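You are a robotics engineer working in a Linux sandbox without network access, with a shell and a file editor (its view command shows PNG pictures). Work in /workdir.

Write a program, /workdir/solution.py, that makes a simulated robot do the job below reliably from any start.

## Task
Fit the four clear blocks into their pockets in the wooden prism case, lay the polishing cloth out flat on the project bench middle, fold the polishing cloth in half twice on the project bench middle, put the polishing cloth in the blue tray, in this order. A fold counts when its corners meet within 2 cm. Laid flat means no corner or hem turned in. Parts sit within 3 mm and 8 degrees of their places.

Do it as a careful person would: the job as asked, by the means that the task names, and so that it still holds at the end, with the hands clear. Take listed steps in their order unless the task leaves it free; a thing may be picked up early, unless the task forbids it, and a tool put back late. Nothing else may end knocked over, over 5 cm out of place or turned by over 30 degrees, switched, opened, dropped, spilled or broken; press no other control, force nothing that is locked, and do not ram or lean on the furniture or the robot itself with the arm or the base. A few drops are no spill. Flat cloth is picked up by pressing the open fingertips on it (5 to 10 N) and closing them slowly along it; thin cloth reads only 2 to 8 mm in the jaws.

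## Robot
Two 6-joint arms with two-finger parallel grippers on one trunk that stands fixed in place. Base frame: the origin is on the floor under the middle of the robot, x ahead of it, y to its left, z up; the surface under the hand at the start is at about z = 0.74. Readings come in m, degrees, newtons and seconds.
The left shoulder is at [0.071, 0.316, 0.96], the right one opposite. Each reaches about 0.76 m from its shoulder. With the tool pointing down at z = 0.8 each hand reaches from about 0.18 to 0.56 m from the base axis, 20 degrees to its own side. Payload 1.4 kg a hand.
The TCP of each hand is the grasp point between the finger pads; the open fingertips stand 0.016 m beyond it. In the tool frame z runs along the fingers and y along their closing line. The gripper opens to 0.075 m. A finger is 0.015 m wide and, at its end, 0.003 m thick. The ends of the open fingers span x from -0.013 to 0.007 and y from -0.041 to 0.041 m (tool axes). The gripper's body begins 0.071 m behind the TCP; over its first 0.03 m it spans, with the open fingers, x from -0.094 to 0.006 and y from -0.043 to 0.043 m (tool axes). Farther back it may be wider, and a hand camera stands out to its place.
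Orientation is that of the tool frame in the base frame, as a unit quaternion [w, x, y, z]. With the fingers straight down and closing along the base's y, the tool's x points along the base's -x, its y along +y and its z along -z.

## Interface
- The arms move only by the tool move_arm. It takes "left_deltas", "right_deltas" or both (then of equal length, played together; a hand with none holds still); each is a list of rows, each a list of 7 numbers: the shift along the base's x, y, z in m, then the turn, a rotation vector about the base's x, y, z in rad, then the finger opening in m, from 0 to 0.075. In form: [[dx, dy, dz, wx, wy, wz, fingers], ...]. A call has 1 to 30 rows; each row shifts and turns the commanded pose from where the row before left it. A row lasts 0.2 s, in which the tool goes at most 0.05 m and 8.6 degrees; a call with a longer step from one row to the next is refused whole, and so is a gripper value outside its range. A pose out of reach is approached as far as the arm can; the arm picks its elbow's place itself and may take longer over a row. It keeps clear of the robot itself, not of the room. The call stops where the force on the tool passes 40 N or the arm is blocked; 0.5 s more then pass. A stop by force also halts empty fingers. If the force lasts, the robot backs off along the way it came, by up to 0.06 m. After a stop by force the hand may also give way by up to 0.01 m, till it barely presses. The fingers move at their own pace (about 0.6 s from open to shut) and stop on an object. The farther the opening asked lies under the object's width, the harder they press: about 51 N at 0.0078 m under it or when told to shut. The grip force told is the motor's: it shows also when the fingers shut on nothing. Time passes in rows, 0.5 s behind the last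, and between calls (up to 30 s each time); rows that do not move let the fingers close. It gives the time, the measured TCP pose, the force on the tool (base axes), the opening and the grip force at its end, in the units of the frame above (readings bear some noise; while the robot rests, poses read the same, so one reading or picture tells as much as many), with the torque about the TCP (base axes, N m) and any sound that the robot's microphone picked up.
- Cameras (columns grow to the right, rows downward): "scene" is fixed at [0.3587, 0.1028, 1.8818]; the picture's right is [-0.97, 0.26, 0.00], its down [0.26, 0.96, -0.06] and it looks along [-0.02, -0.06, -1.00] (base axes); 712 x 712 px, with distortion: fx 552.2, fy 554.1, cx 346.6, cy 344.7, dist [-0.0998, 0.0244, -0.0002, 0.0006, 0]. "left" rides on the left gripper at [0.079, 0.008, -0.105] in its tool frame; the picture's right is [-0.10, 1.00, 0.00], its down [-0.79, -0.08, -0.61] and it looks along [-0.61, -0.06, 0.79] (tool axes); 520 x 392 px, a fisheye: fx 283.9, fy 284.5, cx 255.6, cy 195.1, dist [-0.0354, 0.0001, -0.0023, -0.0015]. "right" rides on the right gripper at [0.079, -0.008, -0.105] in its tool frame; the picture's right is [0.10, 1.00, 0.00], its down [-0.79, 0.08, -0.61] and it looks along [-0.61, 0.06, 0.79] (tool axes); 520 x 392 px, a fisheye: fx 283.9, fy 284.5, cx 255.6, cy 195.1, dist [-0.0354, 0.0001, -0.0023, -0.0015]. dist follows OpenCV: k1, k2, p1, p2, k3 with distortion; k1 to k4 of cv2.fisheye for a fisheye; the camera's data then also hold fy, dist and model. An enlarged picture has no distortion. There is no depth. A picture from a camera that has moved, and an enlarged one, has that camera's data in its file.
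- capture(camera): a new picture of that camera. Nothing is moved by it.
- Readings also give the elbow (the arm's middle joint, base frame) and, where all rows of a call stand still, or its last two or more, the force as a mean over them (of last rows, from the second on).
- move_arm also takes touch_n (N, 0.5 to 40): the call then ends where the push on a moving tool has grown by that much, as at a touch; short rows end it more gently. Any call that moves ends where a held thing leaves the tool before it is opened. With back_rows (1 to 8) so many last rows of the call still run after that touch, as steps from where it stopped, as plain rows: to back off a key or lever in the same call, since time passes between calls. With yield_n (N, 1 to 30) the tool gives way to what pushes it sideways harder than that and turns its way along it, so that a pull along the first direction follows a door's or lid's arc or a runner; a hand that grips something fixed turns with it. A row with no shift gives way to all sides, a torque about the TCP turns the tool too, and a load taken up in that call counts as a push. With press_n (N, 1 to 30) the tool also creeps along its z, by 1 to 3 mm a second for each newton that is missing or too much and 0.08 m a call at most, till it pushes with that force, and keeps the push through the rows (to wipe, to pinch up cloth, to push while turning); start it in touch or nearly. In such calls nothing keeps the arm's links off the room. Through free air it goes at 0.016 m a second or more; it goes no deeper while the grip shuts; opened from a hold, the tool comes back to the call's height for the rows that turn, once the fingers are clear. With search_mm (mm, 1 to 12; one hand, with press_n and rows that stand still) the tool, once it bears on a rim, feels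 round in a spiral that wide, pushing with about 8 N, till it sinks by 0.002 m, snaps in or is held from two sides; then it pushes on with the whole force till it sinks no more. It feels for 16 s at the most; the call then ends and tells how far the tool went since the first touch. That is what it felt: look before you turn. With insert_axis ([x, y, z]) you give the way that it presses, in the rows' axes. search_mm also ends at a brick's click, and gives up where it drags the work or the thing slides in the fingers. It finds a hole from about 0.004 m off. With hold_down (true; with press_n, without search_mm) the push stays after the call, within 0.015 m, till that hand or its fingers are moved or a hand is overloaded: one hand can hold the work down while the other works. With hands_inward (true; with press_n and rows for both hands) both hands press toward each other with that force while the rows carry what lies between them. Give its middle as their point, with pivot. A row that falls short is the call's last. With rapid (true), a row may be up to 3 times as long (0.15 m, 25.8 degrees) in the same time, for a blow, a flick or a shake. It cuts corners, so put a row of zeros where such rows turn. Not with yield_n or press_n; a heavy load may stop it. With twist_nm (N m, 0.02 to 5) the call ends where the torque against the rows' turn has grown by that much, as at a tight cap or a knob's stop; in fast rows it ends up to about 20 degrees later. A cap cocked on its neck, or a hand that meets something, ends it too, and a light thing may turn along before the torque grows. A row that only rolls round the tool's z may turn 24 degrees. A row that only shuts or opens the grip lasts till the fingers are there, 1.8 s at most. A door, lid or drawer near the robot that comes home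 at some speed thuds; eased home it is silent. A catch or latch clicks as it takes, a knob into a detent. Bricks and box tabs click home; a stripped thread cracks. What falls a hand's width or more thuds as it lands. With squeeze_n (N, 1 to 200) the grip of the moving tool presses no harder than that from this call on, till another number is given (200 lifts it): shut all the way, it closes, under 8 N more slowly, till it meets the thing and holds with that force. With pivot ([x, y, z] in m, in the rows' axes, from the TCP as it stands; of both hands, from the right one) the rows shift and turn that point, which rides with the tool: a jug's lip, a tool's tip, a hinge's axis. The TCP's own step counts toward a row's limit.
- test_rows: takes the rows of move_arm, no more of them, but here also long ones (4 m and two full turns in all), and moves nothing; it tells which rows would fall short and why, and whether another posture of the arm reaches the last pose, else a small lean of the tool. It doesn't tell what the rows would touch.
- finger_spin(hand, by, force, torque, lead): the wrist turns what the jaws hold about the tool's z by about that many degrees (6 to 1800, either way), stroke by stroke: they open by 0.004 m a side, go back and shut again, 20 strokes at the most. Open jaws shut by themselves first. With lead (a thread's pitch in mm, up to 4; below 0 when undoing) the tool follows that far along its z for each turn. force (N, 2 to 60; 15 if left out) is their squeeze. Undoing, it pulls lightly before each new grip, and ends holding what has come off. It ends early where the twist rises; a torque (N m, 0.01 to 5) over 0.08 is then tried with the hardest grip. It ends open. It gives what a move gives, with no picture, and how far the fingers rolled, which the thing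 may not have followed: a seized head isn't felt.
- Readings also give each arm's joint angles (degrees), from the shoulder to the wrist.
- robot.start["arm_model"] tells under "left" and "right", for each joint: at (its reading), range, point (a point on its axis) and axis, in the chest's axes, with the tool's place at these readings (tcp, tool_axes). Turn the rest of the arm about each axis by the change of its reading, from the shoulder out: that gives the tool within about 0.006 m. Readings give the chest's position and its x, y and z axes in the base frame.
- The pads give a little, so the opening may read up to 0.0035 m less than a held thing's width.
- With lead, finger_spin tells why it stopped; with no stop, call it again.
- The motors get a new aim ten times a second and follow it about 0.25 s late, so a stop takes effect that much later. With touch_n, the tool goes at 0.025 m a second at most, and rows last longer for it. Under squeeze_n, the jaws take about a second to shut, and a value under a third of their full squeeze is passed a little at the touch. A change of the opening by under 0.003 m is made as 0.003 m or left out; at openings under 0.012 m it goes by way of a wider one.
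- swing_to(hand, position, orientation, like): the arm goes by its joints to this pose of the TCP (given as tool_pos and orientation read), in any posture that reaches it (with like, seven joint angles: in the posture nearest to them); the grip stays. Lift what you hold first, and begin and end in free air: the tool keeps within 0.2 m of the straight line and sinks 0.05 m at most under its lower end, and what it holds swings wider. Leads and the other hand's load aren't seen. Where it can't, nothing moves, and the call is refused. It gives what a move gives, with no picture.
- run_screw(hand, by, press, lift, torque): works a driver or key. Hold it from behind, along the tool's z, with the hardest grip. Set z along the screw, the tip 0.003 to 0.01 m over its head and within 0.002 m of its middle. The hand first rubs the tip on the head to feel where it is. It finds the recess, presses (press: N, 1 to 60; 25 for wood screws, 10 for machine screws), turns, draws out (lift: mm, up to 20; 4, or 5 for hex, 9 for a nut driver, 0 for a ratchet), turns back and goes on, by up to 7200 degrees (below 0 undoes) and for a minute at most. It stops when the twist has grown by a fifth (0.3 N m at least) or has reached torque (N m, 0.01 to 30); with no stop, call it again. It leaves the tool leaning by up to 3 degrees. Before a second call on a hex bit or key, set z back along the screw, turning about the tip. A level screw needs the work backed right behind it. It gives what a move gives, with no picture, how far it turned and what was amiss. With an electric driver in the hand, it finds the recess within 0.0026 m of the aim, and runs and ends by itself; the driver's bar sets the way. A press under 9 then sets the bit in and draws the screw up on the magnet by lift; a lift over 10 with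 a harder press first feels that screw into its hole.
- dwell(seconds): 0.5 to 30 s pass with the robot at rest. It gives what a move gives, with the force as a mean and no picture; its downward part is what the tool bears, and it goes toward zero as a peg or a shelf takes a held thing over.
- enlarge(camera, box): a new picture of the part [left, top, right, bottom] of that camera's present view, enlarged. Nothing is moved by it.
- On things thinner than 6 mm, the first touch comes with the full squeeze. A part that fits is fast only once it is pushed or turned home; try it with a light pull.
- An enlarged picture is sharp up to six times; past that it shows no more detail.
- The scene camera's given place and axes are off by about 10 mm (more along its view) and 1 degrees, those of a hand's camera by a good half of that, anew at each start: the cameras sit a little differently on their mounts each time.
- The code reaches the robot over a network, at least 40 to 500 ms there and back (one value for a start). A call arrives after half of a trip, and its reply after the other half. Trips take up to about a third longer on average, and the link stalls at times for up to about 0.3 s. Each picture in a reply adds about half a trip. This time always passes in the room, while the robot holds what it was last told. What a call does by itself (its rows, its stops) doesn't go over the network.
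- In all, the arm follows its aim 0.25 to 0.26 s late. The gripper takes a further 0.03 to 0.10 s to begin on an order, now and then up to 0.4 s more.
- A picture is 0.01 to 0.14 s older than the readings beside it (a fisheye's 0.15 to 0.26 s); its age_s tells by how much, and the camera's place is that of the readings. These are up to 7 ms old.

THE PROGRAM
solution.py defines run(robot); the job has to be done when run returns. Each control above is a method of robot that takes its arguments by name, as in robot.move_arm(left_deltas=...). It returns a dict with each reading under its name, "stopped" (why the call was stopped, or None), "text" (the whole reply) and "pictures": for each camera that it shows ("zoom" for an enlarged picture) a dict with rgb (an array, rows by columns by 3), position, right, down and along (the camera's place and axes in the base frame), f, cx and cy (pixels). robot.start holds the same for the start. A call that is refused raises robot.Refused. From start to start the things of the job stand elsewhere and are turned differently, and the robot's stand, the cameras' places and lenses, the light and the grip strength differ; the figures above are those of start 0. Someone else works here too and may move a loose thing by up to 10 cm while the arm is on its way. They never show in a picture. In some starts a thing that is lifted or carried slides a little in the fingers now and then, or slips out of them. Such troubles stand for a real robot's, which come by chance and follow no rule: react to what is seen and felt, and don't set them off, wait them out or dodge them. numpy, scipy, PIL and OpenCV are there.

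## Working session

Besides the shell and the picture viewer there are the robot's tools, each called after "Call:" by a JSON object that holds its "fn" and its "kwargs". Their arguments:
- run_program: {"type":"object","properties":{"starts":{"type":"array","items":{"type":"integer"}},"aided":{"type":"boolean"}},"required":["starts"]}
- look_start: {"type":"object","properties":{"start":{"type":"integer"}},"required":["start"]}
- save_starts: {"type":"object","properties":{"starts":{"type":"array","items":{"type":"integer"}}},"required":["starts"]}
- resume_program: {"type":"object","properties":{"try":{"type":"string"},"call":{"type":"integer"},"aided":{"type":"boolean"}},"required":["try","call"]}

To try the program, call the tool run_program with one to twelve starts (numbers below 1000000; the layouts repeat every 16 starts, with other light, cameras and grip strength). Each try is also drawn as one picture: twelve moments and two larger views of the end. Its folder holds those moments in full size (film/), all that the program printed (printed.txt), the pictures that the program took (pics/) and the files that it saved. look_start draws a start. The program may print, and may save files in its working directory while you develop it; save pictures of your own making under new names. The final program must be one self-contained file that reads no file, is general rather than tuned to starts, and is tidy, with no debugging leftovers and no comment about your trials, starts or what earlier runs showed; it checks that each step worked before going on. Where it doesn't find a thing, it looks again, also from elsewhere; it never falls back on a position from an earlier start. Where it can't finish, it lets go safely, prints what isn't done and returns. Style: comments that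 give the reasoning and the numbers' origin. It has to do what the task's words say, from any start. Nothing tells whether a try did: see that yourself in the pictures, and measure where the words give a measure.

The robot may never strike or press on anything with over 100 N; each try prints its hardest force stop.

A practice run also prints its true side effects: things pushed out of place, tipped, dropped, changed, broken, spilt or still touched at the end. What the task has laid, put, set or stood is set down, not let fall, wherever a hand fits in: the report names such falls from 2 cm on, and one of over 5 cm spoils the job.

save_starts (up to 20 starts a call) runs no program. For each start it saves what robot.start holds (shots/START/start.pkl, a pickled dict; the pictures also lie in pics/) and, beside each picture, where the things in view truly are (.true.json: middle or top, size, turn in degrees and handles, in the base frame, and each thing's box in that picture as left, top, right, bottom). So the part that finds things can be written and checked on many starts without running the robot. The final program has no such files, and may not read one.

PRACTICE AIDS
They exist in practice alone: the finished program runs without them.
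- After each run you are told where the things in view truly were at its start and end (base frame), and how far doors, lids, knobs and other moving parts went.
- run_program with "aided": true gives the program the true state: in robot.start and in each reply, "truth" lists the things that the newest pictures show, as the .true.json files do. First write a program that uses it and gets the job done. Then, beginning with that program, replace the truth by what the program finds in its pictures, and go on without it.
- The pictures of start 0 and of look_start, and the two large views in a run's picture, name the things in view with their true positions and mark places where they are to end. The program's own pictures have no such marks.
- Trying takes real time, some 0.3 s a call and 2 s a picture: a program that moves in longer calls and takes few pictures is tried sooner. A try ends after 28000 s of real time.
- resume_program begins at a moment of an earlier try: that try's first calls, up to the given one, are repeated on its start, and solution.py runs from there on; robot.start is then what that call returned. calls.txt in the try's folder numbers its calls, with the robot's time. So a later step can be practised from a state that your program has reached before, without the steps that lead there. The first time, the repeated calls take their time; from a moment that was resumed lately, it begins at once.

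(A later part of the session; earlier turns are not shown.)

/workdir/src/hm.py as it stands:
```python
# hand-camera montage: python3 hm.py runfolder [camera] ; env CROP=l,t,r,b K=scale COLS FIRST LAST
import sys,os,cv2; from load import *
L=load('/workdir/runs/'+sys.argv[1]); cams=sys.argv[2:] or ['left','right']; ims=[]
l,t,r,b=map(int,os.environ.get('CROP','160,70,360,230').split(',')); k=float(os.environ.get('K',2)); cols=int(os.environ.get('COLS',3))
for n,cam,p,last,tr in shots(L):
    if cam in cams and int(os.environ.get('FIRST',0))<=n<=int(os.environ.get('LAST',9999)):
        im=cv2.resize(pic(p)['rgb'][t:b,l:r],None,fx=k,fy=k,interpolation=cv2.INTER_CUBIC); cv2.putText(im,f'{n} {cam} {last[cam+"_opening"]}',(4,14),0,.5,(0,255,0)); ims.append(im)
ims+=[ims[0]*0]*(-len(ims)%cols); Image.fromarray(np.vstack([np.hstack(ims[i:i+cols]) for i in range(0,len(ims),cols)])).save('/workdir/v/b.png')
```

```bash
cd /workdir; cat src/l_clothjob.py; cat src/dev.py; cat src/e26.py; cat both.sh; cat src/cm.py
```

```text
# ---------------------------------------------------------------------------
# The cloth: laying it out, folding it, and putting it away
# ---------------------------------------------------------------------------

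LANE = SIDE + 0.045     # the width of bench that laying out needs
HANG = 0.39             # fingertips this high lift a cloth held by its hem clear of the bench


class ClothJob(ClothHands):
    def __init__(self, place):
        super().__init__(place)
        self.left, self.right = self.rig.hands
        self.near = max(0.26, self.room.front + 0.03)       # the near hem's place: no nearer can the hands pinch
        self.lane = None
        self.tray_home = None
        self.let_go_at = []     # (place, worth as a corner) where the hands last held the cloth
        self.trail = None       # the direction in which it trailed from there
        self.missed = []

    def look(self):
        """How the cloth lies, by an enlarged picture with the arms out of the way."""
        for board_in_view in (False, False, True):
            self.place.park(board_in_view)
            plan = self.place.bench_map(self.rig.look())
            for blob in blobs_in(ndimage.binary_opening(plan.logs[..., 0] - plan.logs[..., 1] > CLOTH_RED, iterations=3), 0.004, plan.step)[:1]:
                outline = hull_of(plan.xy[blob])
                surround = (outline[:, None] + arc(0.035, 0, 315, 7)).reshape(-1, 2)
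                lie = Lie(self.rig.look(None, at_height(surround, BENCH_Z)), surround.min(0) - 0.015, surround.max(0) + 0.015, plan.bare[0] - plan.bare[1])
                self.rig.robot.note('lie', tag=self.tag, low=surround.min(0), high=surround.max(0)); truth_log(self.rig, self.tag, lie)
                return lie
        raise Trouble("the cloth can't be seen")

    def slide_tray(self, shift):
        """Takes the tray by the middle of its right wall and slides it along the bench."""
        rig, hand, T = self.rig, self.right, self.place.pose_of(TRAY)
        yaw = wrap(yaw_of(T), math.pi / 2)
        wall = T[:3, 3] + along(yaw - math.pi / 2) * (TRAY_SIDE / 2 - 0.002) + 0.011 * EZ
        self.facing_play = 3 * DEG
        self.hover(self.poses_for({hand: (wall, yaw)})[1], 0.035)
        self.lead({hand: (wall, yaw)}, speed=0.08)
        rig.set_grip(hand, 0, rows=5); log('   tray grip', hand.opening, hand.force)
        self.lead({hand: (wall + shift, yaw)}, speed=0.08)
        self.let_go(hand)
        self.place.park()
        found = self.place.find(TRAY)
        self.place.enter(TRAY, found[0] if found else shifted(T, shift))

    def make_room(self):
        """Chooses a lane over the bench's middle, between the tray and the things to its left.
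        Where that is too narrow the tray is slid aside for the time being."""
        room = self.room
        self.place.survey()
        room.things.pop("cloth", None)
        outlines = {name: apply(T, at_height(round_the_rim(prism.outline, 0.01)[0], 0)) for name, (prism, T) in room.things.items()}
        right = outlines.pop("tray")[:, 1].max()
        points = np.concatenate(list(outlines.values()))
        left = points[points[:, 0] < self.near + SIDE + 0.04, 1].min(initial=room.left)
        middle = room.left - 0.59
        # Both arms reach best at y = 0.12, and no farther than to 0.23; the cloth keeps within 4 cm of the middle.
        self.lane = min(np.clip(np.clip(right + LANE / 2, 0.12, 0.23), middle - 0.04, middle + 0.04), left - LANE / 2)
        log('lane', self.lane, 'middle', middle, 'left', left, 'right', right)
        if right > self.lane - LANE / 2 + 0.006:
            if self.tray_home is None:
                self.tray_home = self.place.pose_of(TRAY)[:3, 3]
            self.slide_tray(EY * (self.lane - LANE / 2 - right - 0.01))

    # Laying out. Hung from two points and drawn over the bench, a cloth trails its true corners last,
    # and they lie open. Hung from two neighbouring corners, it comes down flat.

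    def choose_tips(self, lie):
        """The two tips that are likeliest to be neighbouring corners: their worth, the facing across
        the line between them, and the poses for pinching them."""
        rated = []
        for tip in lie.tips():
            held = [worth for place, worth in self.let_go_at if np.linalg.norm(place - tip.place) < 0.07]
            worth = min([tip.clean] + held)
            score = 2 * worth - sum(np.linalg.norm(place - tip.place) < 0.03 for place in self.missed)
            if self.trail is not None:
                behind = lie.rim @ self.trail
                score += 0.8 * ((tip.place @ self.trail - behind.min()) / np.ptp(behind)) ** 2
            rated.append((tip.place, worth, score, bool(held) and worth < 0.3))
        options = []
        for (a, worth_a, score_a, stale_a), (b, worth_b, score_b, stale_b) in itertools.permutations(rated, 2):
            distance, facing = np.linalg.norm(b - a), wrap(heading(b - a) - math.pi / 2)
            if 0.15 < distance < 0.43 and abs(facing) < 100 * DEG:
                score = score_a + score_b - 3 * (stale_a and stale_b) + 2 * math.exp(-((distance - SIDE) / 0.1) ** 2)
                if lie.share > 0.3:
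                    score += math.exp(-(lie.bulge(a, b) / 0.03) ** 2) + 0.4 * ((lie.middle - a) @ along(facing)[:2] < 0)
                options.append((score, (a, b), (worth_a, worth_b), facing))
        best = (-3,)
        self.facing_play = 30 * DEG
        for score, places, worths, facing in sorted(options, key=lambda option: -option[0]):
            if score < best[0]:
                break
            grips = {hand: self.grip_for(hand, lie, place, facing, 0.008) for hand, place in zip((self.right, self.left), places)}
            score -= 0.15 * sum(strain for strain, _ in grips.values())
            poses = {hand: T for hand, (_, T) in grips.items()}
            if score > best[0] and space_between(*(hand.bulk(T) for hand, T in poses.items())) > 0.015:
                best = (score, dict(zip(grips, worths)), facing, poses)
        log(' tips', [(r[0].round(3).tolist(), round(r[1], 2), round(r[2], 2), r[3]) for r in rated])
        if len(best) == 1:
            raise Trouble("no two corners of the cloth can be reached")
        log(' pair', round(best[0], 2), [fingertip(T)[:2] for T in best[3].values()], round(best[2] / DEG))
        return best[1:]

    def rehang(self, lie):
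        """One round of laying out."""
        worths, facing, poses = self.choose_tips(lie)
        self.rig.robot.note('pair', G=list(poses.values()))
        hands, tips = list(poses), {hand: fingertip(T) for hand, T in poses.items()}
        self.hover(poses)
        if not self.pinch(poses):
            self.missed += [tips[hand][:2] for hand in hands if not self.holds(hand)]
            self.let_go(*hands); log(' missed')
            return
        # A pinched hem that is turned over stays turned in, so the hands draw the cloth the way it leaves them.
        away = (lie.middle - tips[self.right][:2]) @ along(facing)[:2] < 0 if lie.share > 0.3 else FIRST_AWAY
        way = 1 if away else -1
        twist = {hand: wrap(stance_of(T)[0] - facing) for hand, T in poses.items()}

        def station(x, z, span):
            return {hand: (vec(x, self.lane + hand.sign * span / 2, BENCH_Z + z), twist[hand]) for hand in hands}

        span = np.linalg.norm(tips[self.left] - tips[self.right])
        self.lead({hand: (tips[hand] + 0.08 * EZ - 0.03 * way * along(facing), facing + twist[hand]) for hand in hands},
                  station(0.33 if away else 0.45, HANG, span - 0.02), speed=0.16)
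        span = self.stretch(span)
        first, last = (0.215, self.near + SIDE - 0.012) if away else (self.near + SIDE + 0.025, self.near + 0.012)
        if away and lie.share < 0.3:
            last -= 0.05
        self.lead(station(first, HANG - 0.015, span), station(first, 0.35, span), station(first + 0.065 * way, 0.315, span),
                  station(last - 0.02 * way, 0.02, min(span, SIDE - 0.02)), station(last, 0.004, min(span, SIDE - 0.02)))
        log(' laid', 'away' if away else 'toward', round(span, 3), [hand.opening for hand in hands])
        self.let_go_at = [(fingertip(hand.at)[:2], worths[hand]) for hand in hands]
        self.trail, self.missed = vec(-way, 0), []
        self.let_go(*hands)

    def lay_out(self):
        """Gives the corners of the cloth once it lies flat."""
        for attempt in range(9):
            self.tag = f'r{attempt}'
            lie = self.look()
            corners, flaw = lie.quadrangle()
            if flaw < 0.014 and side_lengths(corners).min() > SIDE - 0.014:
                return corners
            self.rehang(lie)
        raise Trouble("the cloth won't lie flat")

    # Folding. The hands pinch both ends of the line to be folded, lift it till the halves hang
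    # side by side, and draw these out on the bench.

    def fold(self, ends, length, inset, jaws, turns, plies, to, direction):
        hands = (self.right, self.left)
        middle, angle = (ends[0] + ends[1]) / 2, heading(ends[1] - ends[0])
        span = np.linalg.norm(ends[1] - ends[0]) - 2 * inset

        def station(point, z, angle):
            return {hand: (point + EZ * z + along(angle) * hand.sign * span / 2, angle + turned) for hand, turned in zip(hands, turns)}

        self.facing_play = 8 * DEG
        strain, poses = self.poses_for(station(middle, 0, angle)); log(' fold strain', strain, angle / DEG, span)
        self.rig.robot.note('pair', G=list(poses.values()))
        self.hover(poses, jaws)
        for attempt in range(5):
            self.pinch(poses, 8.5)
            poses = {hand: T for hand, T in poses.items() if not plies[0] < hand.opening < plies[1]}
            if not poses or attempt == 4:
                break
            self.rig.play({hand: line(hand.aim, raised(T, 0.004), rows=2) + [raised(T, 0.004)] * 4 + line(raised(T, 0.004), raised(T, 0.03), rows=2)
                           for hand, T in poses.items()}, {hand: np.r_[0, 0, np.linspace(0.016, jaws, 4), jaws, jaws] for hand in poses})
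        self.facing_play = 20 * DEG
        hang, onward = length / 2 - jaws / 2, along(direction + math.pi / 2)
        end = to + onward * (length / 4 - jaws / 2 + 0.005)
        if plies[0] > 0.002:
            self.lead(station(middle, 0.06, angle)); self.rig.look(self.right); self.rig.look(self.left)
        self.lead(station(middle, hang + 0.03, angle)); self.rig.look(self.right); truth_log(self.rig, 'hang')
        self.lead(station(end - onward * (hang * 1.25 + 0.05), hang + 0.035, direction), station(end - onward * hang * 1.25, hang - 0.003, direction),
                  station(end - onward * 0.02, 0.02, direction), station(end, 0.007, direction))
        self.let_go(*hands)

    def fold_twice(self, corners):
        y = min(self.lane, max(self.lane - 0.03, 0.12))
        to = vec(max(0.42, self.room.front + 0.21), y, BENCH_Z)
        self.fold(halving_line(corners, 90 * DEG), SIDE, 0.012, JAW1, (0, 0), (0.0007, 0.005), to, 17 * DEG)
        self.tag = 'fold1'
        corners, flaw = self.look().quadrangle()
        self.fold(halving_line(corners, 107 * DEG), SIDE, 0.017, JAW2, (0, math.pi), (0.00215, 0.005), to - 0.03 * EX, 105 * DEG)
        self.tag = 'fold2'
        return self.look().quadrangle()[0]

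    # Putting away

    def hand_for(self, *goals):
        """The hand that takes these (fingertip, facing) with the least strain."""
        return min(self.rig.hands, key=lambda hand: sum(self.poses_for({hand: goal})[0] for goal in goals))

    def shove(self, start, facing, end, turned):
        """Slides and turns the folded cloth under the open fingertips; its plies hold to each other better than to the bench."""
        self.facing_play = 5 * DEG
        hand, facing = min(itertools.product(self.rig.hands, facing + vec(-135, -90, -45, 0, 45) * DEG),
                           key=lambda option: sum(self.poses_for({option[0]: goal})[0] for goal in ((start, option[1]), (end, option[1] + turned))))
        poses = [self.poses_for({hand: (start, facing)})[1]]
        count = int(max(abs(turned) / (4.5 * DEG), np.linalg.norm(end - start) / 0.012)) + 1
        for share in np.arange(1, count + 1) / count:
            poses.append(self.poses_for({hand: (start + (end - start) * share, facing + turned * share)}, poses[-1])[1])
        self.hover(poses[0], OPEN)
        way = [raised(step[hand], 0.004) for step in poses]
        self.rig.move(hand, raised(way[0], 0.012), speed=0.1)
        pressed = [hand.pressing(T, 7) for T in way]
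        self.rig.play({hand: line(hand.aim, way[0], rows=2) + line(way[0], pressed[0], rows=3) + pressed[1:] + pressed[-1:]
                       + line(way[-1], raised(way[-1], 0.05), rows=4)})
        log(' shove', hand.side, facing / DEG, turned / DEG)

    def put_away(self, corners):
        if self.tray_home is not None and np.linalg.norm(self.tray_home - self.place.pose_of(TRAY)[:3, 3]) > 0.03:
            self.slide_tray(self.tray_home - self.place.pose_of(TRAY)[:3, 3])
        T = self.place.pose_of(TRAY)
        tray, yaw = T[:3, 3], wrap(yaw_of(T), math.pi / 2)
        inward = along(yaw - math.pi / 2)
        back, crease = halving_line(corners, 195 * DEG)
        for _ in range(2):
            askew = wrap(heading(inward) - heading(crease - back))
            if abs(askew) < 20 * DEG:
                break
            self.shove((back + crease) / 2, 0.0, tray - inward * 0.27, 1.15 * askew)
            self.tag = 'shoved'
            back, crease = halving_line(self.look().quadrangle()[0], heading(crease - back) + 0.9 * askew)
        self.facing_play = 8 * DEG
        tip, facing, end = crease + unit(back - crease) * 0.012, heading(crease - back) + math.pi / 2, tray + inward * 0.078
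        hand = self.hand_for((tip, facing), (end, yaw))
        poses = self.poses_for({hand: (tip, facing)})[1]
        self.rig.robot.note('pair', G=list(poses.values()))
        self.hover(poses, 0.036)
        self.pinch(poses)
        self.facing_play = 12 * DEG
        self.lead(*({hand: (point + EZ * z, yaw)} for point, z in ((tray - inward * 0.145, 0.05), (tray - inward * 0.08, 0.05), (tray, 0.035),
                                                                  (end, 0.02), (end, 0.008))), speed=0.08)
        self.let_go(hand)
        self.tag = 'tray'
        self.look()

# ---- development only
import pickle as _pk, time as _tm
class Rec:
    """wraps the robot; logs all replies"""
    def __init__(s, robot):
        s.r=robot; s.start=robot.start; s.Refused=robot.Refused; s.n=0; s.f=open('log.pkl','wb'); s.truth={}
        s.keep('start',{},robot.start); s.t0=_tm.time()
    def keep(s,name,kw,r):
        for t in r.get('truth',[]): s.truth[t['name']]=t
        d={k:v for k,v in r.items() if k!='pictures'}
        d['pictures']={c:{a:b for a,b in p.items() if a!='rgb'} for c,p in r.get('pictures',{}).items()}
        _pk.dump((s.n,name,kw,d),s.f); s.f.flush()
    def note(s,_n,**kw):
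        _pk.dump((s.n,'note:'+_n,kw,{}),s.f); s.f.flush()
    def __getattr__(s,name):
        f=getattr(s.r,name)
        def g(**kw):
            r=f(**kw); s.n+=1; s.last=r; s.keep(name,kw,r); return r
        return g
np.set_printoptions(precision=4,suppress=True,linewidth=170)
_LOG=[None]
def log(*a):
    if _LOG[0] is None: _LOG[0]=open('log.txt','w')
    print(*a,file=_LOG[0]); _LOG[0].flush()
S6=vec(1e3,1e3,1e3,57.3,57.3,57.3)
def szoom(rig,c,half):
    u=rig.scene.project(vec(*c)); k=half*rig.scene.f[0]/np.linalg.norm(rig.scene.T[:3,3]-vec(*c))
    return rig.robot.enlarge(camera='scene',box=[int(v) for v in np.clip(np.r_[u-k,u+k],0,711)])
def quick(robot):
    """Rig and Place with a stored calibration (or a new one); also after a resume. -> robot,rig,place,start number"""
    resumed='scene' not in robot.start.get('pictures',{}) or robot.start.get('t',0)>0
    class Shim:
        def __getattr__(s,n): return getattr(robot,n)
    shim=Shim()
    if resumed:
        st=dict(robot.dwell(seconds=0.5)); st['pictures']={c:robot.capture(camera=c)['pictures'][c] for c in ('scene','left','right')}; shim.start=st
    rb=Rec(shim); rig=Rig(rb)
    if resumed:
        for h in rig.hands:
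            h.grip=0.0 if h.opening<0.008 else h.opening
            rig.reset_command(h)
    place=Place(rig); key=tuple(np.round(rb.start['pictures']['scene']['position'],3).tolist())
    if key in CALS:
        s,hands,scene,corner=CALS[key]
        for h,c in zip(rig.hands,hands):
            q=h.joints(h.aim); h.base,h.offsets,h.mount=[np.array(a) for a in c]; h.aim=h.pose_at(q)
        rig.scene.T=np.array(scene)
        place.room.front,place.room.left=corner or find_bench_corner(rig.look())
    else:
        s=None; place.get_ready()
    rb.note('cal',hands=[(h.base,h.offsets,h.mount) for h in rig.hands],scene=rig.scene.T,front=place.room.front,left=place.room.left)
    return rb,rig,place,s
def truth_log(rig,tag,lie=None):
    t=rig.robot.truth.get('polishing cloth')
    extra=''
    if lie is not None:
        q,flaw=lie.quadrangle(); extra=f'share {lie.share:.2f} quad {(side_lengths(q)*1e3).round()} flaw {flaw*1e3:.0f}'
    if t:
        C=np.array(t['own_corners']); D=cdist(C,C)*1e3
        extra+=f" open {t['lies_open']} top {t['top_z']} mid {C.mean(0)[:2].round(3)} d01,23,12,03,02,13 {np.array([D[0,1],D[2,3],D[1,2],D[0,3],D[0,2],D[1,3]]).round()}"
        if tag in('hang','fold2','tray','shoved'): extra+=f' C {((C-C.mean(0))*1e3).round().astype(int).tolist()}'
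    log(rig.robot.n,'==',tag,extra,[h.opening for h in rig.hands] if tag=='hang' else '')
def run(robot):
    global FIRST_AWAY,JAW1,JAW2
    robot,rig,place,s=quick(robot); job=ClothJob(place)
    k=int(abs(robot.start['pictures']['scene']['position'][0])*1e4)
    FIRST_AWAY=k%2==0; JAW1=0.043; JAW2=[0.054,0.06][k//2%2]; log('variant',FIRST_AWAY,JAW2)
    try:
        job.make_room()
        job.put_away(job.fold_twice(job.lay_out()))
    except Exception:
        import traceback; log(traceback.format_exc())
    log('end',robot.n,_tm.time()-robot.t0)
#!/bin/bash
# both.sh run start : lies on top, hand views below -> v/b.png
cd /workdir/src; COLS=${HC:-4} K=${K:-1} CROP=${CROP:-90,0,430,250} python3 hm.py $1_start$2; SIZE=${SIZE:-450} python3 cm.py $1 $2; python3 -c "
from PIL import Image; import numpy as np
a,b=[np.array(Image.open('../v/'+f)) for f in ('a.png','b.png')]; w=max(a.shape[1],b.shape[1])
Image.fromarray(np.vstack([np.pad(x,((0,0),(0,w-x.shape[1]),(0,0))) for x in (a,b)])).save('../v/b.png')"
# cloth montage: python3 cm.py run starts... -> rows of the 'lie' views as maps (x up, y left) with true corners
from rp import *
def lie_image(v,low,high,C=None,G=None,size=0.56,step=0.0012):
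    c=(low+high)/2; plan=Plan(v,c-size/2,c+size/2,step,BENCH_Z+0.002); im=np.ascontiguousarray((plan.rgb*plan.seen[...,None]).astype(np.uint8).transpose(1,0,2)[::-1,::-1])
    def px(p): u=(np.asarray(p[:2])-plan.low)/step; return (int(im.shape[1]-1-u[1]),int(im.shape[0]-1-u[0]))
    for i,p in enumerate(C if C is not None else []): cv2.circle(im,px(p),7,(0,255,0),1); cv2.putText(im,str(i),(px(p)[0]+8,px(p)[1]),0,.45,(0,120,0))
    for T in G or []:
        p=apply(T,vec(.003,0,TIP)); cv2.line(im,px(p+T[:3,1]*.015),px(p-T[:3,1]*.015),(0,0,255),2)
    return im
def lies_of(run):
    L,cal,rig,V,tr=replay_cal(run); out=[]
    for n,name,kw,r in L:
        if name=='note:lie': v=V[n]; out.append([v,kw['low'],kw['high'],np.array(v.truth['polishing cloth']['own_corners']) if 'polishing cloth' in v.truth else None,[],kw['tag']+f' #{n}'])
        if name=='note:pair' and out: out[-1][4]=out[-1][4]+list(kw['G'])
    return out
if __name__=='__main__':
    run=sys.argv[1]; ims=[]; labels=[]; rows=[]
    skip=int(os.environ.get('SKIP',0)); size=int(os.environ.get('SIZE',380))
    for s in sys.argv[2:]: rows.append([(lie_image(*o[:5]),f's{s} {o[5]}') for o in lies_of(f'/workdir/runs/{run}_start{s}')][skip:])
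    cols=min(int(os.environ.get('COLS',5)),max(map(len,rows)))
    for r in rows:
        r=r+[(np.zeros((9,9,3),np.uint8),'')]*(-len(r)%cols if not os.environ.get('PACK') else 0); ims+=[a for a,b in r]; labels+=[b for a,b in r]
    tile(ims,cols,size,'/workdir/v/a.png',labels)
```

```bash
cd /workdir; cat src/b_motion.py src/h_setup.py; for s in 2 5; do grep -v "shut\|   up" runs/035_start$s/log.txt | cut -c1-260; done
```

```text
# ---------------------------------------------------------------------------
# Moving the arms
# ---------------------------------------------------------------------------

class Trouble(Exception):
    """A step that cannot be finished."""


# Where the camera sits on the left tool, from the robot's description.
CAMERA_AXES = np.array([[-0.0975, 0.9952, 0.0], [-0.7869, -0.0771, -0.6122], [-0.6093, -0.0597, 0.7907]])
CAMERA_MOUNT = pose(Rotation.from_matrix(CAMERA_AXES.T).as_matrix(), (0.0793, 0.0077, -0.1046))
# Measured on this kind of arm, joint by joint: friction leaves the motor this far short of its
# command, and the gears' play leaves the link this far short of the motor.
STICKING = vec(0.22, 0.8, 0.48, 0.35, 0.34, 0.35) * DEG
GEAR_PLAY = vec(0.145, 0.055, 0.0, 0.0, 0.07, 0.03) * DEG
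LAG = STICKING + GEAR_PLAY
STIFFNESS = vec(80, 80, 80, 10, 10, 10)     # N m for each rad that a joint is held off its command


class Hand:
    """One arm. `at` is where its tool truly is, `aim` where it was last sent. Each joint's command
    runs ahead of the aim by `lead`, in the way that the joint moves, to make up for its lag."""

    def __init__(self, side, reply):
        self.side = side
        self.sign = 1 if side == "left" else -1
        self.shoulder = JOINT_POINTS[0] * vec(1, self.sign, 1)
        self.mount = CAMERA_MOUNT if side == "left" else MIRROR @ CAMERA_MOUNT @ np.diag([-1.0, 1, 1, 1])
        self.drawn_mount = self.mount
        self.lens = View(reply["pictures"][side])
        self.base = np.eye(4)       # how the arm as a whole is out of place, and each joint's zero
        self.offsets = np.zeros(6)
        self.gear_side = np.zeros(6)
        self.lead = np.zeros(6)
        self.motors = None
        self.grip = OPEN
        self.read(reply)
        self.command = self.aim = self.reading

    def read(self, reply):
        w, x, y, z = reply[self.side + "_orientation"]
        self.reading = pose(Rotation.from_quat([x, y, z, w]).as_matrix(), reply[self.side + "_tool_pos"])
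        self.opening = reply[self.side + "_opening"]
        self.force = np.array(reply.get(self.side + "_mean force", reply[self.side + "_force"]), float)
        motors = joints_for(self.side, self.reading)
        if self.motors is not None:
            self.gear_side = np.clip(self.gear_side + (motors - self.motors) / (0.13 * DEG), -1, 1)
        self.motors = motors

    @property
    def links(self):
        """The joint angles, but for the offsets that calibration finds."""
        return self.motors - GEAR_PLAY * self.gear_side

    @property
    def at(self):
        return self.pose_at(self.links)

    def pose_at(self, q):
        return self.base @ forward(self.side, q + self.offsets)

    def joints(self, T):
        return joints_for(self.side, inverse(self.base) @ T) - self.offsets

    def own_view(self, picture):
        """A picture just taken by this hand's camera, with the fingers and their rail masked."""
        view = View(picture)
        view.T, view.links = self.at @ self.mount, self.links
        view.blind = np.zeros(view.rgb.shape[:2], np.uint8)
        rail = np.array([[x, y, -0.056] for x in (0.006, -0.03) for y in np.linspace(-0.065, 0.065, 7)])
        for part in fingers_at(self.opening) + [np.r_[rail, rail - 0.05 * EZ]]:
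            padded = (part[:, None] + 0.0012 * np.r_[np.eye(3), -np.eye(3)]).reshape(-1, 3)
            pixels = np.clip(view.project(apply(self.at, padded)), -2e4, 2e4)
            cv2.fillConvexPoly(view.blind, cv2.convexHull(np.round(pixels).astype(np.int32)), 1)
        view.blind[ndimage.binary_dilation(view.rgb.max(2) == 0, iterations=3)] = 1      # the lens's black corners
        return view

    def reaches(self, *poses, margin=2 * DEG):
        return all(spare(q) >= margin and self_clearance(q) > 0 for q in map(self.joints, poses))

    def bulk(self, T):
        """The hand and forearm at T, as the middles and radii of balls that cover them."""
        frames = link_frames(self.joints(T))
        elbow, wrist, palm = (apply(frames[i], JOINT_POINTS[i + 1]) * vec(1, self.sign, 1) for i in (1, 2, 3))
        return (np.r_[apply(T, HAND_OUTLINE), np.linspace(elbow, wrist, 6), [palm]],
                np.r_[np.full(len(HAND_OUTLINE), 0.008), np.full(7, 0.05)])

    def pressing(self, T, newtons):
        """The aim at which fingertips that rest on the bench at T press straight down, without sliding."""
        q = self.joints(T)
        heights = vec(*(apply(self.pose_at(q + 1e-4 * e), TIP * EZ)[2] for e in np.eye(6)))
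        return self.pose_at(q - newtons * (heights - apply(T, TIP * EZ)[2]) / 1e-4 / STIFFNESS)

    def next_command(self, T):
        """Takes T as the new aim. A joint's lead changes sides within about 0.15 degrees of travel."""
        q = self.joints(T)
        travel = q - self.joints(self.aim)
        limit = np.maximum(LAG, np.abs(self.lead) - np.abs(travel) / 4)
        self.lead = np.clip(self.lead + travel * LAG / (0.075 * DEG), -limit, limit)
        self.aim = T
        return forward(self.side, np.clip(q + self.lead, JOINT_LOW, JOINT_HIGH))

    def trim_lead(self):
        """Sets the leads so that the joints that are still off their aim move onto it."""
        error = self.joints(self.aim) - self.links
        way = np.sign(error)
        wanted = way * np.maximum(0.85 * LAG, way * (self.lead + 0.85 * error))
        self.lead = np.where(np.abs(error) > vec(0.025, 0.03, 0.04, 0.07, 0.07, 0.12) * DEG, wanted, self.lead)


def space_between(first, second):
    return (cdist(first[0], second[0]) - first[1][:, None] - second[1]).min()


def between(A, B, share):
    return nudged(A, gap(A, B) * share)


def rows_needed(A, B, speed):
    """Rows last 0.2 s and may hold 0.05 m and 8.6 degrees; some of that is left for the lead."""
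    step = gap(A, B)
    return max(1, math.ceil(max(np.linalg.norm(step[:3]) / min(0.2 * speed, 0.04),
                                np.linalg.norm(step[3:]) / (7 * DEG)) - 1e-6))


def line(A, B, speed=0.2, rows=None):
    rows = rows or rows_needed(A, B, speed)
    return [between(A, B, (i + 1) / rows) for i in range(rows)]


def sweep(hand, A, B, speed=0.2):
    """A way from A to B that turns the wrist as the joints allow. The TCP swings round the shoulder;
    where that leaves the reach it follows the joints' own arc, but never goes lower."""
    qa, qb = hand.joints(A), hand.joints(B)
    shoulder = hand.shoulder * vec(1, 1, 0)
    a, b = (vec(np.linalg.norm(p[:2]), heading(p), p[2]) for p in (A[:3, 3] - shoulder, B[:3, 3] - shoulder))
    rows = rows_needed(A, B, speed)
    while True:
        shares = np.arange(1, rows + 1)[:, None] / rows
        arc = [hand.pose_at(q) for q in qa + (qb - qa) * shares]
        way = [pose(T[:3, :3], shoulder + along(azimuth) * radius + EZ * z)
               for T, (radius, azimuth, z) in zip(arc, a + (b - a) * shares)]
        if min(spare(hand.joints(T)) for T in way) < min(DEG, spare(qa), spare(qb)) - 1e-6:
            way = [raised(T, max(0, S[2, 3] - T[2, 3])) for T, S in zip(arc, way)]
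        if all(rows_needed(P, Q, speed) == 1 for P, Q in zip([A] + way, way)) or rows > 150:
            return way
        rows += 1 + rows // 8


def eased(start, way):
    """The way with its last row drawn out over three, so that the arm does not swing past."""
    before = way[-2] if len(way) > 1 else start
    return way[:-1] + [between(before, way[-1], share) for share in (0.62, 0.9, 1.0)]


class Rig:
    """The robot, moved and seen in true base coordinates as far as they are known."""

    def __init__(self, robot):
        self.robot = robot
        self.left, self.right = Hand("left", robot.start), Hand("right", robot.start)
        self.hands = (self.left, self.right)
        self.scene = View(robot.start["pictures"]["scene"])

    def note(self, reply):
        for hand in self.hands:
            hand.read(reply)
        return reply

    def play(self, ways, grips=None, **options):
        """Moves hands through lists of true poses, one a row. `grips` gives a hand one opening,
        or one for each row. Returns why the move was stopped, or None."""
        count = max(len(way) for way in ways.values())
        grips = {hand: np.clip(np.broadcast_to((grips or {}).get(hand, hand.grip), count), 0, OPEN) for hand in ways}
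        done = 0
        while done < count:
            deltas, passed = {hand.side + "_deltas": [] for hand in ways}, {hand: [] for hand in ways}
            for i in range(done, done + math.ceil((count - done) / math.ceil((count - done) / 30))):
                for hand, way in ways.items():
                    step = gap(hand.command, hand.next_command(way[min(i, len(way) - 1)]))
                    step /= max(1, np.linalg.norm(step[:3]) / 0.0495, np.linalg.norm(step[3:]) / (8.5 * DEG))
                    hand.command, hand.grip = nudged(hand.command, step), float(grips[hand][i])
                    deltas[hand.side + "_deltas"].append([float(v) for v in step] + [hand.grip])
                    passed[hand].append((hand.command, hand.aim, hand.lead, hand.grip))
                done = i + 1
            reply = self.note(self.robot.move_arm(**deltas, **options))
            short = re.search(r"(left|right) hand out of reach.*?row (\d+)", reply["text"])
            if reply["stopped"] or short:
                for hand in ways:
                    if short:       # the row that fell short was the call's last
                        hand.command, hand.aim, hand.lead, hand.grip = passed[hand][int(short[2]) - 1]
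                    if not short or short[1] == hand.side:
                        hand.command, hand.aim, hand.lead = hand.reading, hand.at, np.zeros(6)
                return reply["stopped"] or "out of reach"
        return None

    def move(self, hand, *poses, speed=0.2, grip=None, **options):
        """Straight moves through the poses."""
        way = []
        for T in poses:
            way += line(way[-1] if way else hand.aim, T, speed)
        return self.play({hand: eased(hand.aim, way)}, None if grip is None else {hand: grip}, **options)

    def home_in(self, hand, *poses, speed=0.06):
        """Moves through poses that lie along one way. While the joints keep their directions they keep
        their errors too, so what is missed at each pose is allowed for at the next. Gives that miss."""
        miss = np.zeros(3)
        for T in poses:
            if self.move(hand, shifted(T, -miss), speed=speed):
                break
            miss = np.clip(gap(hand.aim, hand.at)[:3], -0.004, 0.004)
        return miss

    def settle(self, *hands, within=0.001, tries=3):
        """Works off what friction has left of the last move."""
        for _ in range(tries):
            errors = {hand: gap(hand.at, hand.aim) for hand in hands}
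            off = [hand for hand, e in errors.items()
                   if np.linalg.norm(e[:3]) > within or np.linalg.norm(e[3:]) > within * 12]
            if not off:
                return
            for hand in off:
                hand.trim_lead()
            self.play({hand: [hand.aim] * 2 for hand in off})

    def set_grip(self, hand, opening, rows=1, **options):
        return self.play({hand: [hand.aim] * rows}, {hand: np.linspace(hand.grip, opening, rows + 1)[1:]}, **options)

    def allows(self, hand, way):
        """Asks the robot whether the hand can go through this way from where it is."""
        stride = max(3, math.ceil(len(way) / 28))
        marks = [hand.command] + [forward(hand.side, hand.joints(T)) for T in way[::-1][::stride][::-1]]
        rows = [[float(v) for v in gap(A, B)] + [hand.grip] for A, B in zip(marks, marks[1:])]
        try:
            return "fall short" not in self.robot.test_rows(**{hand.side + "_deltas": rows})["text"]
        except self.robot.Refused:
            return False

    def reset_command(self, hand):
        """Pressing leaves the command somewhere unknown; swing_to, in free air, sets it outright."""
        x, y, z, w = Rotation.from_matrix(hand.reading[:3, :3]).as_quat()
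        hand.command, hand.aim, hand.lead = hand.reading, hand.at, np.zeros(6)
        self.note(self.robot.swing_to(hand=hand.side, position=hand.command[:3, 3].tolist(),
                                      orientation=[float(v) for v in (w, x, y, z)]))

    def look(self, hand=None, points=None):
        """A new picture by a hand's camera, or by the scene camera; enlarged round any points given."""
        camera, lens = (hand.side, hand.lens) if hand else ("scene", self.scene)
        if points is None:
            picture = self.robot.capture(camera=camera)["pictures"][camera]
        else:
            pixels = lens.pixels_of(apply(inverse(hand.at @ hand.mount if hand else lens.T), points))
            low, high = pixels.min(0), pixels.max(0)
            half = np.clip((high - low).max() / 2, lens.size[0] / 14, lens.size[1] / 2 - 1)
            middle = np.clip((low + high) / 2, half, lens.size - 1 - half)
            box = [int(round(v)) for v in np.r_[middle - half, middle + half]]
            picture = self.robot.enlarge(camera=camera, box=box)["pictures"]["zoom"]
        if hand:
            return hand.own_view(picture)
        view = View(picture)
        view.T = self.scene.T
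        return view


# ---------------------------------------------------------------------------
# Getting to know the place
# ---------------------------------------------------------------------------

CASE = CaseShape()
CLOTH_RED = 0.21      # the cloth's redness is 0.43 over the bench's, the sheen on its folds' 0.25, the board's 0.13
THING_NAMES = {CASE: "case", TRAY: "tray", BOARD: "board"}


def blobs_in(mask, least, step):
    """The mask's separate parts of at least this area (m2), the largest first."""
    labels, count = ndimage.label(mask)
    areas = np.bincount(labels.ravel())[1:] * step ** 2
    return [labels == i + 1 for i in np.argsort(-areas) if areas[i] >= least]


def hull_of(points):
    """The anticlockwise convex outline of level points, without its finest corners."""
    hull = cv2.convexHull(np.asarray(points[:, :2], np.float32))
    return cv2.approxPolyDP(hull, 0.002, True)[:, 0].astype(float)


class Place:
    """The robot at its bench: travel through free air, and what the scene camera tells."""

    def __init__(self, rig):
        self.rig = rig
        front, left = find_bench_corner(rig.scene)
        self.room = Room(front, left - 0.04)        # before calibration the wall may be 4 cm nearer

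    def travel(self, hand, T, grip=None):
        """Takes a hand to T through free air; says whether it got there."""
        way = free_way(self.room, hand, hand.aim, T)
        return self.rig.play({hand: way}, None if grip is None else {hand: grip}) is None

    def park(self, board_in_view=False):
        """Takes both hands to their resting poses, the right one first if the left is to turn inward."""
        goals = {hand: resting_pose(hand, board_in_view and hand is self.rig.left) for hand in self.rig.hands[::-1]}
< truncated lines 305-348 >
                break
            T, view = found
            sightings = [(None, view, shape, inverse(view.T) @ T)]
            T = self.enter(shape, T)
            for hand, count, distances in visits:
                poses = viewpoints_round(self.room, hand, T[:3, 3], distances)
                for outlook in spread_out(hand, poses, count) if poses else []:
                    self.travel(hand, outlook)
                    view = self.rig.look(hand)
                    seen, share = sight(view, shape, T, 0.06)
                    if share > 0.6:
                        sightings.append((hand, view, shape, inverse(view.T) @ seen))
                self.park()
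            found = self.find(shape)
            if found and np.linalg.norm((found[0] - T)[:2, 3]) < 0.003:
                return sightings
        raise Trouble(f"the {THING_NAMES[shape]} can't be made out")

    def get_ready(self):
        rig, sightings = self.rig, []
        self.park()
        for shape, visits in ((TRAY, [(rig.right, 6, (0.3, 0.38)), (rig.left, 3, (0.32, 0.42))]),
                              (CASE, [(rig.left, 7, (0.24, 0.3))])):
            sightings += self.study(shape, visits)
            things = {shape: self.pose_of(shape) for _, _, shape, _ in sightings}
            errors = calibrate(rig, things, sightings)
            log('calibrated', len(sightings), (errors * 1e3).round(1))
            for thing, T in things.items():
                self.enter(thing, T)
            self.room.front, self.room.left = find_bench_corner(rig.look())

    def survey(self):
        """With the arms out of the way, notes all that stands on the bench. Gives the bench's map."""
        self.park(board_in_view=True)
        view, things = self.rig.look(), self.room.things
        for shape, name in THING_NAMES.items():
            if name in things and fit_shape(shape, things[name][1], [view], (0.003,), LEVEL * 1e-4)[1] > 0.55:
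                continue        # it is where it was
            found = self.find(shape, view)
            if found:
                self.enter(shape, found[0])
        plan = self.bench_map(view)
        red, green, blue = plan.logs.transpose(2, 0, 1)
        plan.taken = plan.covered(apply(self.pose_of(TRAY), at_height(widened(TRAY.outline, 0.006), 0)))
        case = plan.covered(apply(self.pose_of(CASE), at_height(widened(CASE.box.outline, 0.006), 0)))
        # The cloth is far redder than the bench, and the shirt beside the wall far bluer.
        for name, mask, height in (("cloth", red - green > CLOTH_RED, 0.075), ("shirt", blue - red > 0.55, 0.09)):
            things.pop(name, None)
            for blob in blobs_in(ndimage.binary_opening(mask & ~plan.taken & ~case, iterations=2), 0.002, plan.step)[:1]:
                outline = hull_of(plan.xy[blob])
                things[name] = Prism(outline - outline.mean(0), 0, height), level_pose(*outline.mean(0), BENCH_Z, 0)
                plan.taken |= ndimage.binary_dilation(plan.covered(outline), iterations=5)
        return plan
variant False 0.054
find case [0.5312 0.6782 0.7346] -105.28265205065523 0.6846361185983828
find tray [ 0.42   -0.1397  0.7378] -0.18653057121572403 0.9120879120879121
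find board [0.3052 0.5427 0.7298] 97.16575355384921 0.8975903614457831
lane 0.2180000000000009 middle 0.2580000000000009 left 0.4450311597785863 right -0.009825312041076978
9 == r0 share 0.17 quad [118. 296.  70. 206.] flaw 19 open 0.17 top 0.815 mid [0.39  0.229] d01,23,12,03,02,13 [ 89. 202. 188.  77. 262.  76.] 
 tips [([0.413, 0.059], 0.0, 0.01, False), ([0.435, 0.064], 0.02, 0.04, False), ([0.439, 0.254], 0.01, 0.01, False), ([0.441, 0.336], 0.28, 0.57, False), ([0.396, 0.336], 0.11, 0.23, False), ([0.377, 0.327], 0.6, 1.21, False), ([0.359, 0.121], 0.01, 0.01, Fals
 pair 2.37 [array([0.419, 0.088]), array([0.391, 0.303])] 12
  STOP pinch stopped in row 11 (left hand): the held thing left the tool; the commanded pose is now the measured one
 laid toward 0.319 [0.0022, 0.0022]
30 == r1 share 0.51 quad [467. 368. 185. 142.] flaw 44 open 0.49 top 0.771 mid [0.356 0.246] d01,23,12,03,02,13 [295. 249. 321. 243. 396.  91.] 
 tips [([0.28, 0.026], 0.02, np.float64(0.05), True), ([0.501, 0.254], 0.82, np.float64(2.44), False), ([0.282, 0.443], 0.57, np.float64(1.15), False), ([0.273, 0.426], 0.08, np.float64(0.17), True), ([0.244, 0.393], 0.07, np.float64(0.15), True), ([0.244, 0.0
 pair 5.56 [array([0.286, 0.054]), array([0.4746, 0.2396])] -44
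  STOP pinch stopped in row 13 (right hand): the held thing left the tool; the commanded pose is now the measured one
 laid away 0.271 [0.0018, 0.0022]
46 == r2 share 0.94 quad [340. 333. 326. 340.] flaw 18 open 0.9 top 0.76 mid [0.459 0.212] d01,23,12,03,02,13 [331. 334. 325. 343. 477. 465.] 
 tips [([0.322, 0.029], 0.94, np.float64(2.51), False), ([0.626, 0.059], 0.0, np.float64(0.01), True), ([0.65, 0.072], 0.02, np.float64(0.04), True), ([0.605, 0.39], 0.23, np.float64(0.48), True), ([0.282, 0.366], 0.47, np.float64(1.73), False), ([0.285, 0.363
 pair 7.04 [array([0.3241, 0.0606]), array([0.2904, 0.3376])] 7
 laid toward 0.272 [0.0018, 0.0018]
61 == r3 share 0.84 quad [298. 307. 311. 354.] flaw 19 open 0.81 top 0.77 mid [0.398 0.213] d01,23,12,03,02,13 [289. 265. 324. 343. 430. 436.] 
 tips [([0.267, 0.05], 0.84, np.float64(1.67), False), ([0.561, 0.06], 0.22, np.float64(1.19), False), ([0.564, 0.061], 0.58, np.float64(1.92), False), ([0.553, 0.373], 0.41, np.float64(1.53), False), ([0.464, 0.38], 0.01, np.float64(0.35), False), ([0.263, 0.
 pair 6.28 [array([0.2926, 0.0696]), array([0.5383, 0.0695])] -88
 laid away 0.23 [0.0018, 0.0025]
77 == r4 share 0.87 quad [324. 353. 280. 338.] flaw 19 open 0.84 top 0.766 mid [0.446 0.211] d01,23,12,03,02,13 [346. 260. 324. 341. 438. 457.] 
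 tips [([0.281, 0.054], 0.94, np.float64(2.66), False), ([0.614, 0.078], 0.19, np.float64(0.38), True), ([0.611, 0.351], 0.05, np.float64(0.11), True), ([0.603, 0.362], 0.42, np.float64(0.85), False), ([0.297, 0.395], 0.48, np.float64(1.67), False), ([0.29, 0.
 pair 7.04 [array([0.2892, 0.0843]), array([0.3012, 0.3651])] -3
 laid toward 0.256 [0.0022, 0.0022]
92 == r5 share 0.80 quad [324. 294. 292. 335.] flaw 22 open 0.77 top 0.769 mid [0.413 0.213] d01,23,12,03,02,13 [324. 239. 316. 294. 423. 401.] 
 tips [([0.265, 0.058], 0.93, np.float64(1.85), False), ([0.491, 0.071], 0.01, np.float64(0.43), False), ([0.55, 0.099], 0.27, np.float64(1.18), False), ([0.585, 0.355], 0.31, np.float64(1.42), False), ([0.581, 0.371], 0.43, np.float64(1.65), False), ([0.264, 
 pair 5.42 [array([0.2907, 0.078 ]), array([0.5263, 0.1086])] -82
 missed
103 == r6 share 0.80 quad [326. 293. 287. 341.] flaw 17 open 0.77 top 0.767 mid [0.413 0.209] d01,23,12,03,02,13 [329. 252. 314. 286. 425. 406.] 
 tips [([0.266, 0.056], 0.87, np.float64(1.75), False), ([0.546, 0.091], 0.32, np.float64(1.26), False), ([0.549, 0.116], 0.0, np.float64(0.64), False), ([0.583, 0.35], 0.21, np.float64(1.21), False), ([0.577, 0.37], 0.32, np.float64(1.41), False), ([0.265, 0.
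 pair 5.53 [array([0.292 , 0.0756]), array([0.5201, 0.0945])] -83
 laid away 0.278 [0.0018, 0.0014]
122 == r7 share 0.99 quad [347. 338. 340. 350.] flaw 10 open 0.95 top 0.755 mid [0.436 0.21 ] d01,23,12,03,02,13 [340. 348. 337. 336. 495. 467.] 
 fold strain 0.015625000000000014 94.58540291080206 0.3192856617187512
129 == hang  open 0.08 top 0.934 mid [0.427 0.208] d01,23,12,03,02,13 [ 14.  12. 338. 338. 349. 327.] C [[14, -174, -3], [12, -163, 6], [-16, 174, 1], [-11, 163, -2]] [0.0018, 0.0018]
137 == fold1 share 0.48 quad [148. 363. 181. 339.] flaw 23 open 0.47 top 0.769 mid [0.417 0.122] d01,23,12,03,02,13 [ 19.  29. 347. 344. 364. 327.] 
 fold strain 0.9817155724407653 100.63954864451183 0.1298794475136452
147 == hang  open 0.06 top 0.933 mid [0.419 0.138] d01,23,12,03,02,13 [ 8. 41. 21. 34. 28. 33.] C [[-9, -6, -8], [-6, 2, -5], [9, 16, -7], [6, -13, 22]] [0.0022, 0.0022]
154 == fold2 share 0.27 quad [174. 177. 187. 178.] flaw 17 open 0.26 top 0.762 mid [0.499 0.138] d01,23,12,03,02,13 [ 7. 42. 18. 29. 15. 24.] C [[6, 2, -2], [0, 1, 2], [8, 16, 1], [-15, -19, 0]] 
 shove left -90.0 83.95166275468158
160 == shoved share 0.27 quad [178. 174. 181. 185.] flaw 15 open 0.26 top 0.762 mid [0.472 0.221] d01,23,12,03,02,13 [ 7. 43. 20. 27. 19. 23.] C [[1, 5, -3], [0, 0, 2], [-16, 12, 1], [15, -18, 1]] 
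  STOP pinch stopped in row 11 (right hand): the held thing left the tool; the commanded pose is now the measured one
172 == tray share 0.29 quad [180. 194. 182. 185.] flaw 10 open 0.28 top 0.767 mid [ 0.49  -0.046] d01,23,12,03,02,13 [ 6. 57. 15. 45. 19. 45.] C [[3, 10, -4], [-2, 9, 1], [-16, 15, 1], [15, -33, 2]] 
end 172 2008.4843821525574
variant True 0.054
find case [0.5734 0.3961 0.7445] -80.07602792694237 0.896
find tray [ 0.4315 -0.1553  0.741 ] 84.59679643162089 0.8692307692307693
find board [0.3716 0.4452 0.732 ] 90.26744186303777 0.8214285714285714
lane 0.10270596630129777 middle 0.11100000000000076 left 0.29770596630129775 right -0.015570794573202457
   tray grip 0.0028 [ 0.08 -0.05  0.83]
find tray [ 0.4331 -0.2363  0.74  ] -5.340670940124874 0.9
17 == r0 share 0.19 quad [ 75. 311.  79. 313.] flaw 25 open 0.18 top 0.812 mid [0.441 0.054] d01,23,12,03,02,13 [ 90. 205. 238. 113. 315.  65.] 
 tips [([0.469, -0.144], 0.0, 0.0, False), ([0.478, -0.138], 0.25, 0.49, False), ([0.492, 0.164], 0.33, 0.67, False), ([0.447, 0.18], 0.47, 0.94, False), ([0.437, 0.173], 0.03, 0.07, False), ([0.413, 0.118], 0.01, 0.01, False), ([0.408, -0.073], 0.01, 0.02, Fa
 pair 1.87 [array([ 0.4261, -0.0613]), array([0.445 , 0.1502])] -9
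  STOP stopped in row 19 (left hand): the held thing left the tool; the commanded pose is now the measured one ['stopped in row 19 (left hand): the held thing left the tool; the commanded pose is now the measured one']
 laid away 0.302 [0.0022, 0.0]
34 == r1 share 0.30 quad [179. 138. 316. 207.] flaw 27 open 0.29 top 0.803 mid [0.382 0.001] d01,23,12,03,02,13 [ 83.  76. 179. 217. 258. 151.] 
 tips [([0.406, -0.178], 0.23, np.float64(0.57), False), ([0.421, -0.176], 0.02, np.float64(0.1), False), ([0.434, -0.171], 0.01, np.float64(0.05), False), ([0.472, -0.127], 0.01, np.float64(0.01), False), ([0.434, 0.044], 0.0, np.float64(0.04), False), ([0.39
 pair 2.46 [array([ 0.3104, -0.0327]), array([0.37 , 0.105])] -21
 laid toward 0.267 [0.002, 0.002]
54 == r2 share 0.45 quad [192. 240. 231. 262.] flaw 72 open 0.44 top 0.782 mid [0.383 0.085] d01,23,12,03,02,13 [257. 307.  87. 258. 340. 238.] 
 tips [([0.532, 0.179], 0.82, np.float64(2.45), False), ([0.316, 0.249], 0.06, np.float64(0.13), True), ([0.282, 0.249], 0.0, np.float64(0.0), True), ([0.277, -0.024], 0.0, np.float64(0.0), True), ([0.29, -0.052], 0.0, np.float64(0.01), True), ([0.298, -0.062]
 pair 4.84 [array([ 0.318, -0.04 ]), array([0.508 , 0.1555])] -44
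 laid away 0.308 [0.0022, 0.002]
69 == r3 share 0.65 quad [318. 136. 344. 378.] flaw 39 open 0.62 top 0.77 mid [0.505 0.078] d01,23,12,03,02,13 [259. 298.  46. 319. 235. 344.] 
 tips [([0.568, -0.111], 0.15, np.float64(0.39), False), ([0.579, -0.105], 0.0, np.float64(0.07), False), ([0.655, -0.051], 0.0, np.float64(0.0), True), ([0.658, 0.252], 0.14, np.float64(0.27), True), ([0.651, 0.256], 0.12, np.float64(0.23), True), ([0.635, 0.
 pair 5.18 [array([ 0.5579, -0.0814]), array([0.3727, 0.0968])] 45
 laid toward 0.277 [0.0017, 0.0017]
83 == r4 share 0.81 quad [276. 338. 315. 317.] flaw 19 open 0.78 top 0.769 mid [0.424 0.089] d01,23,12,03,02,13 [263. 346. 259. 297. 439. 377.] 
 tips [([0.544, -0.102], 0.96, np.float64(2.5), False), ([0.585, 0.232], 0.33, np.float64(1.44), False), ([0.282, 0.254], 0.41, np.float64(0.83), False), ([0.274, -0.006], 0.01, np.float64(0.01), True), ([0.267, -0.036], 0.02, np.float64(0.04), True), ([0.271,
 pair 7.14 [array([ 0.5403, -0.0721]), array([0.5749, 0.2057])] -7
 laid away 0.27 [0.0017, 0.002]
96 == r5 share 0.92 quad [351. 305. 340. 328.] flaw 25 open 0.88 top 0.772 mid [0.458 0.103] d01,23,12,03,02,13 [335. 329. 352. 300. 461. 469.] 
 tips [([0.628, -0.062], 0.84, np.float64(1.68), False), ([0.64, 0.233], 0.0, np.float64(0.01), True), ([0.632, 0.253], 0.32, np.float64(0.64), False), ([0.62, 0.261], 0.08, np.float64(0.16), True), ([0.336, 0.283], 0.08, np.float64(0.73), False), ([0.321, 0.2
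 pair 7.13 [array([ 0.3088, -0.0386]), array([ 0.6021, -0.0478])] -92
 laid away 0.274 [0.0017, 0.0017]
110 == r6 share 0.95 quad [357. 338. 331. 324.] flaw 21 open 0.91 top 0.757 mid [0.472 0.102] d01,23,12,03,02,13 [336. 313. 336. 342. 481. 457.] 
 tips [([0.296, -0.064], 0.74, np.float64(2.26), False), ([0.634, -0.058], 0.26, np.float64(0.53), True), ([0.646, 0.268], 0.52, np.float64(1.04), False), ([0.334, 0.274], 0.72, np.float64(2.06), False), ([0.296, -0.056], 0.23, np.float64(1.25), False)]
 pair 6.82 [array([ 0.3085, -0.0343]), array([0.3345, 0.2438])] -6
 laid toward 0.271 [0.0017, 0.002]
123 == r7 share 0.92 quad [315. 351. 331. 332.] flaw 27 open 0.87 top 0.77 mid [0.435 0.1  ] d01,23,12,03,02,13 [305. 316. 349. 329. 469. 451.] 
 tips [([0.586, -0.066], 0.52, np.float64(1.77), False), ([0.603, 0.278], 0.9, np.float64(2.61), False), ([0.333, 0.275], 0.0, np.float64(0.03), True), ([0.289, 0.264], 0.0, np.float64(0.0), True), ([0.274, 0.239], 0.09, np.float64(0.17), True), ([0.279, -0.05
 pair 7.65 [array([ 0.5802, -0.0379]), array([0.5931, 0.2483])] -3
 laid away 0.271 [0.0017, 0.0017]
137 == r8 share 1.01 quad [354. 348. 337. 351.] flaw 9 open 0.97 top 0.751 mid [0.457 0.093] d01,23,12,03,02,13 [343. 347. 335. 346. 492. 478.] 
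 fold strain 3.161227525556091e-33 92.2732984089426 0.3215729200444579
143 == hang  open 0.09 top 0.938 mid [0.466 0.092] d01,23,12,03,02,13 [ 13.   8. 345. 338. 345. 338.] C [[4, -171, -4], [10, -170, 8], [-6, 174, -2], [-10, 167, -1]] [0.0017, 0.0017]
151 == fold1 share 0.51 quad [173. 354. 174. 348.] flaw 9 open 0.5 top 0.755 mid [0.488 0.014] d01,23,12,03,02,13 [ 10.   7. 348. 352. 355. 345.] 
 fold strain 0.7209707087555178 107.19853352038174 0.1393674185282744
165 == hang  open 0.08 top 0.938 mid [0.487 0.036] d01,23,12,03,02,13 [14. 23. 44. 31. 48. 31.] C [[-19, 8, -5], [-17, 4, 8], [22, -16, 1], [12, 4, -4]] [0.0022, 0.0022]
171 == fold2 share 0.28 quad [175. 177. 218. 178.] flaw 34 open 0.27 top 0.775 mid [0.52 0.06] d01,23,12,03,02,13 [33. 26. 46. 43. 60. 44.] C [[-11, 29, -3], [-24, -1, 4], [14, -26, -1], [20, -1, -1]] 
   tray grip 0.0028 [0.44 0.03 0.33]
find tray [ 0.4333 -0.1548  0.7409] 84.16329176812373 0.9423076923076923
 shove left -90.0 74.49772991705865
186 == shoved share 0.28 quad [175. 182. 217. 181.] flaw 34 open 0.28 top 0.774 mid [0.527 0.164] d01,23,12,03,02,13 [31. 25. 46. 41. 58. 44.] C [[-29, 4, -3], [-11, -21, 3], [29, 1, -1], [10, 17, 0]] 
197 == tray share 0.30 quad [174. 190. 219. 183.] flaw 24 open 0.28 top 0.773 mid [ 0.52  -0.094] d01,23,12,03,02,13 [35. 33. 39. 20. 50. 35.] C [[-15, 17, -2], [-13, -18, 3], [25, -13, -2], [4, 13, 0]] 
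end 197 2489.769855737686
```

```bash
cd /workdir/src; COLS=10 SIZE=200 python3 cm.py 035 0 1 3 4 6 9 12 13 2 5; ls -la ../v/a.png
```

```text
-rw-r--r-- 1 agent agent 3053205 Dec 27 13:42 ../v/a.png
```

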